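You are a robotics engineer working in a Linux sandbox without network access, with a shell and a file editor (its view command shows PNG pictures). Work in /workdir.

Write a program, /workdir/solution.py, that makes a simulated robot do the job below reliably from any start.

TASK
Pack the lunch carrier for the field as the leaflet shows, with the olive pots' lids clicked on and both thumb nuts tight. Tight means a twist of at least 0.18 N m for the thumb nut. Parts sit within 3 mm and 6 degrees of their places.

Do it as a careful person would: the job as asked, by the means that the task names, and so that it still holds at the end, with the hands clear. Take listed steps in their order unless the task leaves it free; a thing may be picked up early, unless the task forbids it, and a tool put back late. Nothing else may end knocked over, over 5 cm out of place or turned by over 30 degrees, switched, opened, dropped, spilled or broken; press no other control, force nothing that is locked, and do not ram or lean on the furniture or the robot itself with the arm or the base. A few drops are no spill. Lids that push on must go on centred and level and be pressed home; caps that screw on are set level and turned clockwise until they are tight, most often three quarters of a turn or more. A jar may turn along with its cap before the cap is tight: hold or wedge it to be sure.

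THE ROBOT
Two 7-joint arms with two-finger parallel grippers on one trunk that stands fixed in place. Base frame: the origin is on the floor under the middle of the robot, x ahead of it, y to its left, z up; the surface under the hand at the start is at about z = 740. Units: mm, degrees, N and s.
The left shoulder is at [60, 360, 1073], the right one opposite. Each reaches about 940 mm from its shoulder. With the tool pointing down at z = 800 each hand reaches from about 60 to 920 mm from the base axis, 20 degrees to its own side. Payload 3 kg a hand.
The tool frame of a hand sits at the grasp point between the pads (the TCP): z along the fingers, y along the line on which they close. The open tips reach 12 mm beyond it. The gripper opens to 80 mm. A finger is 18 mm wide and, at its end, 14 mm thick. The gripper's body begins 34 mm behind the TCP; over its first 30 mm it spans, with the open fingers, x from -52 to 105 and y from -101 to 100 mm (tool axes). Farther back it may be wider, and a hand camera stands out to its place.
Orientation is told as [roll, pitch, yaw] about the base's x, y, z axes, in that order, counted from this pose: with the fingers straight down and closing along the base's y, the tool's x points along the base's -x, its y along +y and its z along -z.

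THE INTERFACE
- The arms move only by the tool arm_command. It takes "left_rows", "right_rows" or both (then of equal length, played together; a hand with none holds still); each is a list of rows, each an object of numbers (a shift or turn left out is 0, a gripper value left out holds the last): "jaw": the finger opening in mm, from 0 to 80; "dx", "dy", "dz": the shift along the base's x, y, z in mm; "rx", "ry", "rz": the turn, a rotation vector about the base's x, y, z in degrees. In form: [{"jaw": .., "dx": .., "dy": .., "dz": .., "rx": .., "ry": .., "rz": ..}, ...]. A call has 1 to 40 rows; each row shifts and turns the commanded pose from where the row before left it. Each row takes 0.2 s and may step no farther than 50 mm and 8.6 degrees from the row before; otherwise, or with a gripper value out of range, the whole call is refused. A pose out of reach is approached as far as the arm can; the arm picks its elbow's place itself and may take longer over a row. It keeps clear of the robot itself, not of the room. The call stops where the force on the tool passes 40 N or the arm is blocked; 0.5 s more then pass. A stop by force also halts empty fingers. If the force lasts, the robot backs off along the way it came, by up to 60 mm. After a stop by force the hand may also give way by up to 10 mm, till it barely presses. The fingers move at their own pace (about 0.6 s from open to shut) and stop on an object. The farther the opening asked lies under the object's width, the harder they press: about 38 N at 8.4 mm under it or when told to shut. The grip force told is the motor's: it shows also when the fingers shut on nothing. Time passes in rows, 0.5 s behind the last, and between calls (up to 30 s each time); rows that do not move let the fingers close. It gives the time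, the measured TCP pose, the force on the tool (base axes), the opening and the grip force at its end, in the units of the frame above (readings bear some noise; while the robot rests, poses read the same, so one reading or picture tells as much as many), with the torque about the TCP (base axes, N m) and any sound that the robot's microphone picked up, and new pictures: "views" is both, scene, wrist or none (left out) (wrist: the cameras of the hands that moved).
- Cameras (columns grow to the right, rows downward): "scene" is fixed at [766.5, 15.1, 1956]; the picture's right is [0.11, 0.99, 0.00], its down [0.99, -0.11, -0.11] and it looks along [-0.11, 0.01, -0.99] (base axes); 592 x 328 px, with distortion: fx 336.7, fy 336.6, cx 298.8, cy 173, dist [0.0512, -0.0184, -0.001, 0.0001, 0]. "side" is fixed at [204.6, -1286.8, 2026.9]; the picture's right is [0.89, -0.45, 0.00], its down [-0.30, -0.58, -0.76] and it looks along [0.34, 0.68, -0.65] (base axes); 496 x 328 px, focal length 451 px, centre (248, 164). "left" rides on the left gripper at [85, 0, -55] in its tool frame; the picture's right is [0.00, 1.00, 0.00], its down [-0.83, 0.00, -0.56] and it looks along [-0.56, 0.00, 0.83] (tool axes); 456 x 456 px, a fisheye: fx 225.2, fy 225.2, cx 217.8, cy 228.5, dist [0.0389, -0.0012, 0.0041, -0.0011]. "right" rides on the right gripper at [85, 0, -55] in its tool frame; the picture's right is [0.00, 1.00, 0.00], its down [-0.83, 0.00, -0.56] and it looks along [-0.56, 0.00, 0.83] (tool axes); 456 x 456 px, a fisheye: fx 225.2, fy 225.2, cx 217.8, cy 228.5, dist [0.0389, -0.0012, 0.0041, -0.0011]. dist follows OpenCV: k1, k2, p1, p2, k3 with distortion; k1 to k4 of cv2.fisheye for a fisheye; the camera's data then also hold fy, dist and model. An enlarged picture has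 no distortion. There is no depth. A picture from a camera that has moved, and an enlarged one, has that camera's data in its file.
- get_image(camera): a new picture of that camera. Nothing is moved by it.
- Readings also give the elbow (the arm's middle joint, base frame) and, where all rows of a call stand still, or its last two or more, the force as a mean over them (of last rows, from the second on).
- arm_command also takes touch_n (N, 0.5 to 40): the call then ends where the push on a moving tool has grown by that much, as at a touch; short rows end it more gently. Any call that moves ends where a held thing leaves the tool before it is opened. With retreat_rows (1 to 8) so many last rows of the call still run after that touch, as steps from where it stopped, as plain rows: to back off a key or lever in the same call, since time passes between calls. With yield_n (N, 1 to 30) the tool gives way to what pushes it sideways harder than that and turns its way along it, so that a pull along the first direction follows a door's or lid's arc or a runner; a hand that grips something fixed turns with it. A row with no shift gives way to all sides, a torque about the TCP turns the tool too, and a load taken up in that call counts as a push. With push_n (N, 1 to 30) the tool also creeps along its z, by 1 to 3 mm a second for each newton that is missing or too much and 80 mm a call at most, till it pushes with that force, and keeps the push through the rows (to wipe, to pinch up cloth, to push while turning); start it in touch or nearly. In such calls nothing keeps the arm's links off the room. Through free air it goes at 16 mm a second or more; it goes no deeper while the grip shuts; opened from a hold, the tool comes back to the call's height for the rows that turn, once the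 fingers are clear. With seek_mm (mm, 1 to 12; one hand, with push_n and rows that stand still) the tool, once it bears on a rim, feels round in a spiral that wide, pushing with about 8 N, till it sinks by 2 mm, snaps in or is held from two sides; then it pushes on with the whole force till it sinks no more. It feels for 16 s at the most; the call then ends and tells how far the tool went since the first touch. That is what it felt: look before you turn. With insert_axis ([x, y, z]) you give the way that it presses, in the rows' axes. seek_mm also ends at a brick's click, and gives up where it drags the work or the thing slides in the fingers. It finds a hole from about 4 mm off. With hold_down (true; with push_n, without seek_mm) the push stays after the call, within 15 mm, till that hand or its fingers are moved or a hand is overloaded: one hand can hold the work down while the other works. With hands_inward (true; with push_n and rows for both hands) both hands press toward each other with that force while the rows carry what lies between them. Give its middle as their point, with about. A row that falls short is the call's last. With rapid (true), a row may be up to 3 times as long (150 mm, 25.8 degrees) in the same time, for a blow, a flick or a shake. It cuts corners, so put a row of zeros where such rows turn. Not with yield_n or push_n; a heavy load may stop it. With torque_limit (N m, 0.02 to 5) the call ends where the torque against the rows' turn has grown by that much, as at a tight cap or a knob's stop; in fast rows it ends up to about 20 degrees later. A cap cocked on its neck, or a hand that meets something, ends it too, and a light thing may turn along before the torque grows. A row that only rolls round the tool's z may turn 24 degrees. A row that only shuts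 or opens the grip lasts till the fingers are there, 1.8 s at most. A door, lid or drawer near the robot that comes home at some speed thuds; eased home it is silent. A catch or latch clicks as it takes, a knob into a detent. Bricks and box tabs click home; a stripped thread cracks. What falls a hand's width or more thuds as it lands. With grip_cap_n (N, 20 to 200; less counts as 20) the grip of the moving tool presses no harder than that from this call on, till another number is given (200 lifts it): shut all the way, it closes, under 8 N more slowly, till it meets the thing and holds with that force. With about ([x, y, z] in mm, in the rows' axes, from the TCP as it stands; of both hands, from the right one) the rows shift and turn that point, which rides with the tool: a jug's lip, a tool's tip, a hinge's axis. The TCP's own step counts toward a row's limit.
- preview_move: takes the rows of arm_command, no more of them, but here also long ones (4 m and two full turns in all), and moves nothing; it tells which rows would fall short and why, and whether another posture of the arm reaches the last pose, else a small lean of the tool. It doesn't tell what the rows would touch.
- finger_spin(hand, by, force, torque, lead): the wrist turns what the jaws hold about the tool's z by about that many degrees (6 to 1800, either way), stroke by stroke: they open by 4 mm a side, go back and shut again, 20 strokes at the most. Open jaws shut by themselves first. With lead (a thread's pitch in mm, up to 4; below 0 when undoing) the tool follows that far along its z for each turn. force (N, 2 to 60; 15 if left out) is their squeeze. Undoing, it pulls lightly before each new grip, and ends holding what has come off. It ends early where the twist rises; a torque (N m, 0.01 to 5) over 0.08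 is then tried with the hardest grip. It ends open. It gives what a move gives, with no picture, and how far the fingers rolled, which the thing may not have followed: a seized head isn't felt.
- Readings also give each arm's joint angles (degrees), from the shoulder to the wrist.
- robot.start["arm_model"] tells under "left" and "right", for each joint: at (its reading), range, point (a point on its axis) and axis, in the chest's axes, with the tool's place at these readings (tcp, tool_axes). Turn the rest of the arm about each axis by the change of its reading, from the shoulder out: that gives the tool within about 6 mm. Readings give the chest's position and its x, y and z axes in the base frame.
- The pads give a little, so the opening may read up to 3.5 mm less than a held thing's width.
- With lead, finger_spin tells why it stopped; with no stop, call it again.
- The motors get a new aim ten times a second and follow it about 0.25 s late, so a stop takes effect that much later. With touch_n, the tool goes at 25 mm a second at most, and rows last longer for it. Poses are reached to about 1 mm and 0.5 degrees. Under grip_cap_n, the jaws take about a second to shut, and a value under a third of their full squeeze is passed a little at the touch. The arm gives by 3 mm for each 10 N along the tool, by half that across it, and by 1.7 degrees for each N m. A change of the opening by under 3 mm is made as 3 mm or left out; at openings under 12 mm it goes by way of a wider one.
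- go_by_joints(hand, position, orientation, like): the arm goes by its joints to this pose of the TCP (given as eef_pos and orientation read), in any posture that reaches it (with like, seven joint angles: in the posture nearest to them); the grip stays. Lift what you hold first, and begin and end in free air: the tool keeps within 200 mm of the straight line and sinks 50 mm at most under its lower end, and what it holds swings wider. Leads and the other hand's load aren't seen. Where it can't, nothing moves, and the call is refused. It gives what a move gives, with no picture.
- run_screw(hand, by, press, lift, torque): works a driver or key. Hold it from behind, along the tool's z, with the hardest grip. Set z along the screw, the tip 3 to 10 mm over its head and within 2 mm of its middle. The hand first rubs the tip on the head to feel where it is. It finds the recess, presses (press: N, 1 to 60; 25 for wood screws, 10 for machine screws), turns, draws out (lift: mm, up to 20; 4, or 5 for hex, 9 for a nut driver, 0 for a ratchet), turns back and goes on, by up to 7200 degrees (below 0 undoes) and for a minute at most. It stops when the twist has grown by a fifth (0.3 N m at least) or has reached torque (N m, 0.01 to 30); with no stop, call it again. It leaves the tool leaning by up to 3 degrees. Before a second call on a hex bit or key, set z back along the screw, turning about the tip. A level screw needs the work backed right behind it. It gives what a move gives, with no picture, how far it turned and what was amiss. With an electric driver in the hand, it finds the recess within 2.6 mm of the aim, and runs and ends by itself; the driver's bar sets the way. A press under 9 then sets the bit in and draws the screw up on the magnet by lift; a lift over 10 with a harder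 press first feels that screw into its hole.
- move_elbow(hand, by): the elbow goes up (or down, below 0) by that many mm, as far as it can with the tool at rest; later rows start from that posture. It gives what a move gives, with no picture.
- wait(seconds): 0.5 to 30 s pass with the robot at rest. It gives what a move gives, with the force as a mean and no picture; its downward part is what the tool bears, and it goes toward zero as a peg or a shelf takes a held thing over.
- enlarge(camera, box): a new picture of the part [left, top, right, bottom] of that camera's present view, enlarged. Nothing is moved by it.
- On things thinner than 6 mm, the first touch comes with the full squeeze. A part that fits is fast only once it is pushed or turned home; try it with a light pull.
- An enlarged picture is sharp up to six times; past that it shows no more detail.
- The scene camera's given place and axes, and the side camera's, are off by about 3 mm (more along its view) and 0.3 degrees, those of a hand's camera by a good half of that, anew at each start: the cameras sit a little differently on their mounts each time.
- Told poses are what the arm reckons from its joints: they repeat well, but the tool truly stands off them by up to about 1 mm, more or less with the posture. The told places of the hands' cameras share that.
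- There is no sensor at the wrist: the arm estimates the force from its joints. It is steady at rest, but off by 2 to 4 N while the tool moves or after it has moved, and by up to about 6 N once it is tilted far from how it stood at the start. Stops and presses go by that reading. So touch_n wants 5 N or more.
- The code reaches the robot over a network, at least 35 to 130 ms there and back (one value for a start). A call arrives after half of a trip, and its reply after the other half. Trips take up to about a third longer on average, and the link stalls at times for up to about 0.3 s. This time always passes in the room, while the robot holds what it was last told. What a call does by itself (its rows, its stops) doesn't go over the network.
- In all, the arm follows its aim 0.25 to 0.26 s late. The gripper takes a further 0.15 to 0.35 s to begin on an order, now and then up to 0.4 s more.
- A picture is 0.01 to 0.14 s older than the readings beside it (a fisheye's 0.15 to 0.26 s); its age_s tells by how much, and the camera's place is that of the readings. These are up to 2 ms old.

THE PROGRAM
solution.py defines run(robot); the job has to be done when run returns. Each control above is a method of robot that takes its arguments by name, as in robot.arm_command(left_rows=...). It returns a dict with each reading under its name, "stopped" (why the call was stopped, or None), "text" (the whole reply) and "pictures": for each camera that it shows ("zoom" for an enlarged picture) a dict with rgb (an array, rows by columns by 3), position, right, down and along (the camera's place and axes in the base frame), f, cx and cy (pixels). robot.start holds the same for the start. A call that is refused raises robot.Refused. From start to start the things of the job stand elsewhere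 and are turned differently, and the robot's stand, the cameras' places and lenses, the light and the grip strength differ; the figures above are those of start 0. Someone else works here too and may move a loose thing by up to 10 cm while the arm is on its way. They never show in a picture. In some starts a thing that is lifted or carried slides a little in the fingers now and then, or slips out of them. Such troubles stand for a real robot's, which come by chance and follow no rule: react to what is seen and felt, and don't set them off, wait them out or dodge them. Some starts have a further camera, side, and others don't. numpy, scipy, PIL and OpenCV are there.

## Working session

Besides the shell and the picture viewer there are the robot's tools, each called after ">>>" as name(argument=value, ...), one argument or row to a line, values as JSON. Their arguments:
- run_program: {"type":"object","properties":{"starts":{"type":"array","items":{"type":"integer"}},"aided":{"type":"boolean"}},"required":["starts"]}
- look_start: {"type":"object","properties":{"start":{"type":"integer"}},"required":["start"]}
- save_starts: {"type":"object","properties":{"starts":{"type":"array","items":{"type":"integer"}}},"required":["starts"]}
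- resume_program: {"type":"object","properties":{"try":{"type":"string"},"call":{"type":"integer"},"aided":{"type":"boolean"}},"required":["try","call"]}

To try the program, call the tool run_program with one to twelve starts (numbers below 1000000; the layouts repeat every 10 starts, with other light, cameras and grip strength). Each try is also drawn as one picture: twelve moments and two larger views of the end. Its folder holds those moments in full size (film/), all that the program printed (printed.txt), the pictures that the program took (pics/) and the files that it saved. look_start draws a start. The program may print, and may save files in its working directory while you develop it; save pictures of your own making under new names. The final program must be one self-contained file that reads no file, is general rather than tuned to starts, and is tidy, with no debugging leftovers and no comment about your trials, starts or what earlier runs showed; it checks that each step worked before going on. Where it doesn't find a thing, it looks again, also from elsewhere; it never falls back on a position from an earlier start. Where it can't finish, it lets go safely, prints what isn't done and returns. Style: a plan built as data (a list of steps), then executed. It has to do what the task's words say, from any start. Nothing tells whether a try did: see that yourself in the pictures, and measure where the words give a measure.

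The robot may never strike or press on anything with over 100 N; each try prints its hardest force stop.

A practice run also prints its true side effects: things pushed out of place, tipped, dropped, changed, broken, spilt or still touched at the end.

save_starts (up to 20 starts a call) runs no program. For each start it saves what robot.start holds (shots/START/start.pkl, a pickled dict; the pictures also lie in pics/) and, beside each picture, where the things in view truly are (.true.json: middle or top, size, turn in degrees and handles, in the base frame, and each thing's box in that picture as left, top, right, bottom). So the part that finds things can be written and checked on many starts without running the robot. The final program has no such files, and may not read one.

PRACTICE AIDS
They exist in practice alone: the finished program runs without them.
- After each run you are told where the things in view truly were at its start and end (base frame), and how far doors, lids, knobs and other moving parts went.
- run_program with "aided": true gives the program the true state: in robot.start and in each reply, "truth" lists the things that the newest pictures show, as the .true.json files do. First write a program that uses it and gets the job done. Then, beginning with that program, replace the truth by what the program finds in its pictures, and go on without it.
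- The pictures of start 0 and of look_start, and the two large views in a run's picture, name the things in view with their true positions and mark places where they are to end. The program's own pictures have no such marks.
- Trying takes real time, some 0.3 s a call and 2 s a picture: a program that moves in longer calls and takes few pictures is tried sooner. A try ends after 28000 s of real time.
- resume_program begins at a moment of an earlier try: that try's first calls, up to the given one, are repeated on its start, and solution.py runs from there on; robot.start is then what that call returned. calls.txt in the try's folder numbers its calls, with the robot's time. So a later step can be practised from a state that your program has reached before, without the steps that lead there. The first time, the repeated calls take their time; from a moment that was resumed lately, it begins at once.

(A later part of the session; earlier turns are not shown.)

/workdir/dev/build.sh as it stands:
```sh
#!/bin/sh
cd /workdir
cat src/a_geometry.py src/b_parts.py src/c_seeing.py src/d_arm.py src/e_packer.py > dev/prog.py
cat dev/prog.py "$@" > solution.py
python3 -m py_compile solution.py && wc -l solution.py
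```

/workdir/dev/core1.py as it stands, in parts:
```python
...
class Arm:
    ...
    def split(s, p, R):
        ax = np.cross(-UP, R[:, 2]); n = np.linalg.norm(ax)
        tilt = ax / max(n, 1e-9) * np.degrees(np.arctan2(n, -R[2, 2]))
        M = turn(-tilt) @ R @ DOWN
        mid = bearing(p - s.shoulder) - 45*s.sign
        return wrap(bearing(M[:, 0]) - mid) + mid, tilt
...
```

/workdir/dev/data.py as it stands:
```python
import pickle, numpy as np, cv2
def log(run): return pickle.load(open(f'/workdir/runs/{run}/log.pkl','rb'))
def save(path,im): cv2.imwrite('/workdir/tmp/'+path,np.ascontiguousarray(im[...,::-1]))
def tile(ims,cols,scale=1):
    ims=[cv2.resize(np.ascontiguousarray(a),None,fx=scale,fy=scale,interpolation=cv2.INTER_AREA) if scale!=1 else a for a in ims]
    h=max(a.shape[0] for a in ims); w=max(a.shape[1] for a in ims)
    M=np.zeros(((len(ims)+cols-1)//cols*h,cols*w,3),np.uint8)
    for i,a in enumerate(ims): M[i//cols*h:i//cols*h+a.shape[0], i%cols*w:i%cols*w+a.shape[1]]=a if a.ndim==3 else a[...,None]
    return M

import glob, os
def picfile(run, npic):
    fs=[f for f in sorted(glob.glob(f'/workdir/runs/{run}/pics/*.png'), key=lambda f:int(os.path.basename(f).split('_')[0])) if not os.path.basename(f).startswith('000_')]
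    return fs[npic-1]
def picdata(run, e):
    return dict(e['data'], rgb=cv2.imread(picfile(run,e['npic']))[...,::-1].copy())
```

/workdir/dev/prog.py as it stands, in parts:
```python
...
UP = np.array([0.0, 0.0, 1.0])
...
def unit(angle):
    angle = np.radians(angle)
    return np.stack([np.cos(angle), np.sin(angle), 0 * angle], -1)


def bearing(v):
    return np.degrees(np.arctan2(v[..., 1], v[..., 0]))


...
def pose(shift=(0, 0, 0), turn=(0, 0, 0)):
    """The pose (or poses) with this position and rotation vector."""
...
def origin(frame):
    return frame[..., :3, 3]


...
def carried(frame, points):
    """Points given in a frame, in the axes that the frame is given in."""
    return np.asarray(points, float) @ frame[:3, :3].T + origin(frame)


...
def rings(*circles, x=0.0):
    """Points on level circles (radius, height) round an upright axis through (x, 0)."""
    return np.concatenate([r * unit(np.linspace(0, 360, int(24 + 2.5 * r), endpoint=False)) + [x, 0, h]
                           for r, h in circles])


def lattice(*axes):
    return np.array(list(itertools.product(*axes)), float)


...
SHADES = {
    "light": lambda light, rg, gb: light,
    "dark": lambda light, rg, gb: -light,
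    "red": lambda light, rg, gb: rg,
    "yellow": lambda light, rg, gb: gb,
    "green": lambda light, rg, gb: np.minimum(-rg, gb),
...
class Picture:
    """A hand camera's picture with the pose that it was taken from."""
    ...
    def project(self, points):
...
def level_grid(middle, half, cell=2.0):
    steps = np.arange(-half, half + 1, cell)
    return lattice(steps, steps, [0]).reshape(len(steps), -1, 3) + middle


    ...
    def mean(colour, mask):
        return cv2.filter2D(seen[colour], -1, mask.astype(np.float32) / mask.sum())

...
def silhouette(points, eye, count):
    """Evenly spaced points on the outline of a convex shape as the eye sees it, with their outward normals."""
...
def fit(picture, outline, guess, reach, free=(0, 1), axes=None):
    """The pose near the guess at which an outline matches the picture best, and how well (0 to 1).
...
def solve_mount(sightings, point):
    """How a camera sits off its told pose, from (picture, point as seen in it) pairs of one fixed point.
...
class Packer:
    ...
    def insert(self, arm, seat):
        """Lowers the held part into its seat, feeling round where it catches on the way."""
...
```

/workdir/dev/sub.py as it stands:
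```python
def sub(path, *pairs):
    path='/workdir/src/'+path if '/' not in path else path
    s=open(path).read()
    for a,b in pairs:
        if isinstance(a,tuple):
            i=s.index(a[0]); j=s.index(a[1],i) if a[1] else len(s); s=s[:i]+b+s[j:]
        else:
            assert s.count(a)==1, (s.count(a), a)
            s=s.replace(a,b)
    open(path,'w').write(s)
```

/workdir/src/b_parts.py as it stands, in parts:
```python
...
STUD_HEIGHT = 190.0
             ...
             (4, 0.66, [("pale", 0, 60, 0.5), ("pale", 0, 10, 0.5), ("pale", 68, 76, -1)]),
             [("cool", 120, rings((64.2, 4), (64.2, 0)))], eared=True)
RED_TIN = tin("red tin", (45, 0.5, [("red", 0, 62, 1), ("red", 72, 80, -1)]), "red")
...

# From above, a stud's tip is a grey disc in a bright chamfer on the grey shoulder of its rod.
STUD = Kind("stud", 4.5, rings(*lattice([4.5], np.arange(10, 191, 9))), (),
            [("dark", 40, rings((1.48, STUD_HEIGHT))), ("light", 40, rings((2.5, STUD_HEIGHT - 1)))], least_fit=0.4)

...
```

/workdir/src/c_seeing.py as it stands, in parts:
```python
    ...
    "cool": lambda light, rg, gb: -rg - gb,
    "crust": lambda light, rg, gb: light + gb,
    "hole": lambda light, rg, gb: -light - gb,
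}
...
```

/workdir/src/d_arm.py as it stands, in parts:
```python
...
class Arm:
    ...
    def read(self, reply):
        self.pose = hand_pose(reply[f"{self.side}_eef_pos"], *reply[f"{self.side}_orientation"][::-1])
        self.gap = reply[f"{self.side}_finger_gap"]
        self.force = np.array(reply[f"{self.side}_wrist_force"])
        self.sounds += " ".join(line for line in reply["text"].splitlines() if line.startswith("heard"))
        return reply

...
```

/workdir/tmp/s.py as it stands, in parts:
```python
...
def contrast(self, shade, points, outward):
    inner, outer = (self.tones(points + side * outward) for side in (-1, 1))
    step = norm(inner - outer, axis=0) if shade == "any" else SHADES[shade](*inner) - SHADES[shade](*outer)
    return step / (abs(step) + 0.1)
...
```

```bash
cd /workdir; cat > tmp/f.py <<'E'
import sys; sys.path.insert(0,'/workdir/dev')
from data import *; from prog import *
ims=[]
for n in (0,3,8):
    e=[e for e in log(f'022_start{n}') if e['name']=='frame'][0]; P=Picture(picdata(f'022_start{n}',e),e['camera'])
    g=level_grid(origin(e['found'])+4*UP,100,0.4); g=g[:, :]
    px=P.project(g).astype(np.float32); a=cv2.remap(P.data['rgb'],px,None,cv2.INTER_LINEAR); 
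    for k in range(0,len(a),25): a[k,::5]=255; a[::5,k]=255
    ims.append(a[150:350])
save('m.png',tile(ims,1,1.6))
E
python3 tmp/f.py
cat > tmp/s2.py <<'E'
exec(open('/workdir/tmp/s.py').read().split("V={")[0])
D={n:[(e,Picture(picdata(f'022_start{n}',e),e['camera'])) for e in log(f'022_start{n}') if e['name']=='stud'] for n in range(10)}
for gain in (1,3,6):
  SHADES['c']=lambda l,rg,gb:-gain*(rg+gb); SHADES['w']=lambda l,rg,gb:gain*(rg+gb)
  O=[("c", 40, rings((1.48, H))), ("w", 40, rings((2.5, H - 1)))]
  sc=[];fal=[];ms=[];on=[];onf=[]
  def onedge(P,T):
    px=norm(P.eye-carried(T,H*UP))/P.data['f']; r=[]
    for sh,c,pts in O:
        ed,no=silhouette(carried(T,pts),P.eye,c); r.append(P.contrast(sh,ed,max(0.3,1.5*px)*no).mean())
    return np.mean(r)
  for n in range(10):
    for part in (D[n][:9],D[n][9:]):
        S=[]
        if n==8 and part[0][0]['step'].endswith('left stud'): continue
        for e,P in part:
            T,s=fit(P,O,e['guess'],10); tip=carried(T,H*UP); S.append((P,tip)); sc.append((s,norm(P.eye-tip))); on.append(onedge(P,T))
            F,s=fit(P,O,pose(11*unit(40*len(sc)))@T,6); fal.append(s); onf.append(onedge(P,F))
        ms.append(solve_mount(S,carried(part[0][0]['guess'],H*UP))[1])
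  sc=np.array(sc); near=sc[:,1]<110; on=np.array(on)
  print(gain,'miss',np.sort(ms)[-4:],'scores',np.sort(sc[:,0])[:4],np.sort(sc[near,0])[:4],np.median(sc[:,0]),'false',np.sort(fal)[-4:],'| on',np.sort(on)[:4],np.sort(on[near])[:4],'false',np.sort(onf)[-4:])
E
python3 tmp/s2.py
```

```text
Traceback (most recent call last):
  File "/workdir/tmp/s2.py", line 17, in <module>
    T,s=fit(P,O,e['guess'],10); tip=carried(T,H*UP); S.append((P,tip)); sc.append((s,norm(P.eye-tip))); on.append(onedge(P,T))
                                                                                                                  ~~~~~~^^^^^
  File "/workdir/tmp/s2.py", line 10, in onedge
    ed,no=silhouette(carried(T,pts),P.eye,c); r.append(P.contrast(sh,ed,max(0.3,1.5*px)*no).mean())
                                                       ~~~~~~~~~~^^^^^^^^^^^^^^^^^^^^^^^^^^
  File "<string>", line 6, in contrast
  File "<string>", line 6, in <genexpr>
  File "/workdir/dev/prog.py", line 262, in tones
    return cv2.remap(self.tone, pixels, None, cv2.INTER_LINEAR).transpose(2, 0, 1)
           ~~~~~~~~~^^^^^^^^^^^^^^^^^^^^^^^^^^^^^^^^^^^^^^^^^^^
cv2.error: OpenCV(4.12.0) /io/opencv/modules/imgproc/src/imgwarp.cpp:1821: error: (-215:Assertion failed) ((map1.type() == CV_32FC2 || map1.type() == CV_16SC2) && map2.empty()) || (map1.type() == CV_32FC1 && map2.type() == CV_32FC1) in function 'remap'
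```

View /workdir/tmp/m.png

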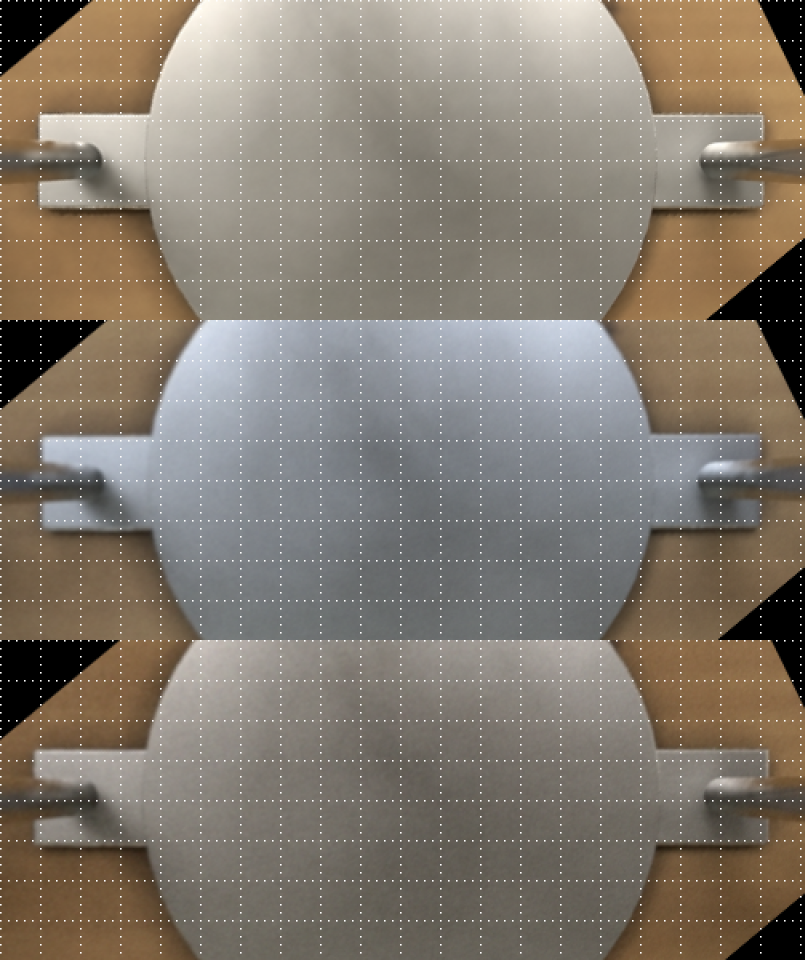

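```bash
cd /workdir; sed -i 's/P.contrast(sh,ed,max/P.contrast(sh,ed[None],max/' tmp/s2.py; python3 tmp/s2.py
cat > tmp/f.py <<'E'
import sys; sys.path.insert(0,'/workdir/dev')
from data import *; from prog import *
O=[("cool", 120, rings((64.2, 4), (64.2, 0)))]+[("cool", 40, lattice((x*58, x*90.5), (-12, 12), [4])) for x in (-1,1)]
for n in range(10):
    e=[e for e in log(f'022_start{n}') if e['name']=='frame'][0]; P=Picture(picdata(f'022_start{n}',e),e['camera'])
    T,s=fit(P,O,e['guess'],12,(0,1,5)); print(n,origin(T).round(1),bearing(T[:3,0]).round(1),round(s,2))
E
python3 tmp/f.py
```

```text
1 miss [0.28 0.3  2.8  3.18] scores [0.31 0.33 0.33 0.34] [0.31 0.33 0.33 0.34] 0.43863628638204605 false [0.38 0.38 0.38 0.42] | on [0.18 0.18 0.34 0.36] [0.18 0.18 0.36 0.38] false [0.27 0.29 0.3  0.3 ]
3 miss [0.28 0.29 0.3  0.32] scores [0.36 0.44 0.55 0.56] [0.36 0.44 0.55 0.56] 0.6881163437051906 false [0.51 0.52 0.53 0.56] | on [0.27 0.3  0.55 0.58] [0.27 0.3  0.58 0.59] false [0.35 0.37 0.41 0.42]
6 miss [0.28 0.3  0.3  0.33] scores [0.44 0.54 0.67 0.68] [0.44 0.54 0.67 0.68] 0.8082673805794783 false [0.6  0.61 0.64 0.75] | on [0.3  0.34 0.67 0.69] [0.3  0.34 0.69 0.7 ] false [0.4  0.44 0.48 0.72]
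0 [811.   21.8 740. ] 90.0 0.62
1 [790.3  19.2 740. ] 90.3 0.59
2 [808.8  21.3 740. ] 90.1 0.59
3 [809.  18. 740.] 90.2 0.54
4 [808.2  22.9 740. ] 87.7 0.61
5 [807.2  19.2 740. ] 89.9 0.58
6 [806.6  17.3 740. ] 90.0 0.55
7 [808.2  21.4 740. ] 90.1 0.6
8 [811.8  20.5 740. ] 90.1 0.36
9 [820.8  20.6 740. ] 89.1 0.49
```

```bash
cd /workdir/dev; python3 - <<'E'
from sub import sub
sub('b_parts.py',
('[("cool", 120, rings((64.2, 4), (64.2, 0)))], eared=True)','''[("cool", 120, rings((64.2, 4), (64.2, 0)))]
             + [("cool", 40, lattice((58 * side, 90.5 * side), (-12, 12), [4])) for side in (-1, 1)], eared=True)'''),
("is a grey disc in a bright chamfer on","is a grey disc in a faintly beige chamfer on"),
('[("dark", 40, rings((1.48, STUD_HEIGHT))), ("light", 40, rings((2.5, STUD_HEIGHT - 1)))], least_fit=0.4)','[("grey", 40, rings((1.48, STUD_HEIGHT))), ("beige", 40, rings((2.5, STUD_HEIGHT - 1)))], least_fit=0.5)'))
sub('c_seeing.py',('''    "crust": lambda light, rg, gb: light + gb,
''','''    "beige": lambda light, rg, gb: 3 * (rg + gb),
    "grey": lambda light, rg, gb: -3 * (rg + gb),
    "crust": lambda light, rg, gb: light + gb,
'''))
E
cd ..; dev/build.sh dev/debug.py
```

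```text
1137 solution.py
```

>>> run_program(
  starts=[10,12],
  aided=true,
)

```text
start 10: the program ran to its end; ended at 1930 s after 1064 calls; force stops 0; side effects: none; picture: runs/023_start10/film.png
truly, at the start (base frame, mm): carrier frame middle [810.0, 20.0, 835.0], turned -90.0 degrees; red lunch tin middle [911.0, 245.0, 767.0], turned -75.0 degrees; stuffed pepper middle [596.0, 341.0, 759.0], turned -81.0 degrees; stuffed pepper middle [594.0, 273.0, 759.0], turned -66.0 degrees; stuffed pepper middle [615.0, 200.0, 759.0], turned -50.0 degrees; stuffed pepper middle [697.0, 73.0, 759.0], turned -11.0 degrees; blue lunch tin middle [819.0, -183.0, 767.0], turned -94.0 degrees; olive pot middle [623.0, -159.0, 754.0], turned -91.0 degrees; olive pot middle [705.0, -142.0, 754.0], turned -98.0 degrees; cream lunch tin middle [784.0, 453.0, 767.0], turned 1.0 degrees; sesame bread ring middle [639.0, -29.0, 752.0], turned -78.0 degrees; carrier lid middle [821.0, -373.0, 751.0], turned -99.0 degrees; carrier handle middle [741.0, 219.0, 761.0], turned -64.0 degrees; olive pot lid middle [605.0, -294.0, 745.0], turned -93.0 degrees; olive pot lid middle [688.0, -289.0, 745.0], turned -112.0 degrees; thumb nut middle [607.0, -391.0, 746.0], turned -78.0 degrees
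truly, at the end (base frame, mm): carrier frame middle [760.0, -22.0, 835.0], turned -90.0 degrees; red lunch tin middle [761.0, -22.0, 772.0], turned -90.0 degrees; stuffed pepper middle [736.0, 4.0, 771.0], turned -106.0 degrees; stuffed pepper middle [736.0, -47.0, 771.0], turned -86.0 degrees; stuffed pepper middle [787.0, 2.0, 771.0], turned -61.0 degrees; stuffed pepper middle [786.0, -47.0, 771.0], turned -16.0 degrees; blue lunch tin middle [761.0, -23.0, 822.0], turned -90.0 degrees; olive pot middle [761.0, -54.0, 816.0], turned -87.0 degrees; olive pot middle [760.0, 9.0, 816.0], turned -89.0 degrees; cream lunch tin middle [760.0, -23.0, 872.0], turned -90.0 degrees; sesame bread ring middle [760.0, -23.0, 864.0], turned -99.0 degrees; carrier lid middle [760.0, -23.0, 906.0], turned -58.0 degrees; carrier handle middle [761.0, -21.0, 938.0], turned -90.0 degrees; olive pot lid middle [761.0, -54.0, 828.0], turned -79.0 degrees; olive pot lid middle [760.0, 9.0, 828.0], turned -77.0 degrees; thumb nut middle [802.0, 140.0, 746.0], turned -36.0 degrees
slide cream tin: the frame isn't where it should be
put bread: the bread doesn't go into its seat
900 0.07 the grip shut on nothing 330.0 [770.6 -77.8 938.5]
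20 0.26 the jaws are shut, and hold nothing 0.0 [770.6 -77.8 938.5]
put left nut: the thumb nut meets nothing in its seat
put left nut: the left stud isn't where it should be
put left nut: the fingers haven't got the thumb nut
put left nut: the left stud isn't where it should be
put left nut: the fingers haven't got the thumb nut
put left nut: the fingers haven't got the thumb nut
gave up on: put left nut
Not done: put left nut; tighten left nut
calls 1064 real 2738 clock 1929.4

start 12: the program ran to its end; ended at 967 s after 612 calls; force stops 0; side effects: none; picture: runs/023_start12/film.png
truly, at the start (base frame, mm): carrier frame middle [810.0, 20.0, 835.0], turned -90.0 degrees; red lunch tin middle [852.0, 233.0, 767.0], turned -81.0 degrees; stuffed pepper middle [609.0, 353.0, 759.0], turned -105.0 degrees; stuffed pepper middle [620.0, 273.0, 759.0], turned -85.0 degrees; stuffed pepper middle [611.0, 205.0, 759.0], turned -53.0 degrees; stuffed pepper middle [591.0, 97.0, 759.0], turned -62.0 degrees; blue lunch tin middle [821.0, -187.0, 767.0], turned -95.0 degrees; olive pot middle [598.0, -140.0, 754.0], turned -92.0 degrees; olive pot middle [667.0, -187.0, 754.0], turned -102.0 degrees; cream lunch tin middle [800.0, 452.0, 767.0], turned 24.0 degrees; sesame bread ring middle [618.0, -17.0, 752.0], turned -77.0 degrees; carrier lid middle [832.0, -388.0, 751.0], turned -102.0 degrees; carrier handle middle [710.0, 165.0, 761.0], turned -95.0 degrees; olive pot lid middle [585.0, -273.0, 745.0], turned -94.0 degrees; olive pot lid middle [667.0, -280.0, 745.0], turned -76.0 degrees; thumb nut middle [614.0, -369.0, 746.0], turned -107.0 degrees
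truly, at the end (base frame, mm): carrier frame middle [791.0, 36.0, 835.0], turned -68.0 degrees; red lunch tin middle [791.0, 35.0, 772.0], turned -68.0 degrees; stuffed pepper middle [609.0, 353.0, 759.0], turned -105.0 degrees; stuffed pepper middle [620.0, 273.0, 759.0], turned -85.0 degrees; stuffed pepper middle [611.0, 205.0, 759.0], turned -53.0 degrees; stuffed pepper middle [819.0, 185.0, 759.0], turned -83.0 degrees; blue lunch tin middle [821.0, -187.0, 767.0], turned -95.0 degrees; olive pot middle [598.0, -140.0, 754.0], turned -92.0 degrees; olive pot middle [667.0, -187.0, 754.0], turned -102.0 degrees; cream lunch tin middle [800.0, 452.0, 767.0], turned 24.0 degrees; sesame bread ring middle [618.0, -17.0, 752.0], turned -77.0 degrees; carrier lid middle [832.0, -388.0, 751.0], turned -102.0 degrees; carrier handle middle [710.0, 165.0, 761.0], turned -95.0 degrees; olive pot lid middle [585.0, -273.0, 745.0], turned -94.0 degrees; olive pot lid middle [667.0, -280.0, 745.0], turned -76.0 degrees; thumb nut middle [614.0, -369.0, 746.0], turned -107.0 degrees
put red tin: the frame isn't where it should be
put far right pepper: the pepper doesn't sit in the fingers as it did
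put far right pepper: the left arm doesn't reach [806. -15. 813.]
put far right pepper: the pepper doesn't sit in the fingers as it did
put far right pepper: the pepper doesn't sit in the fingers as it did
put far right pepper: the pepper doesn't go into its seat
put far right pepper: the pepper doesn't go into its seat
gave up on: put far right pepper
Not done: put far right pepper; put far left pepper; put near right pepper; put near left pepper; put blue tin; put left pot; put right pot; put left 
calls 612 real 1621 clock 966.9
```

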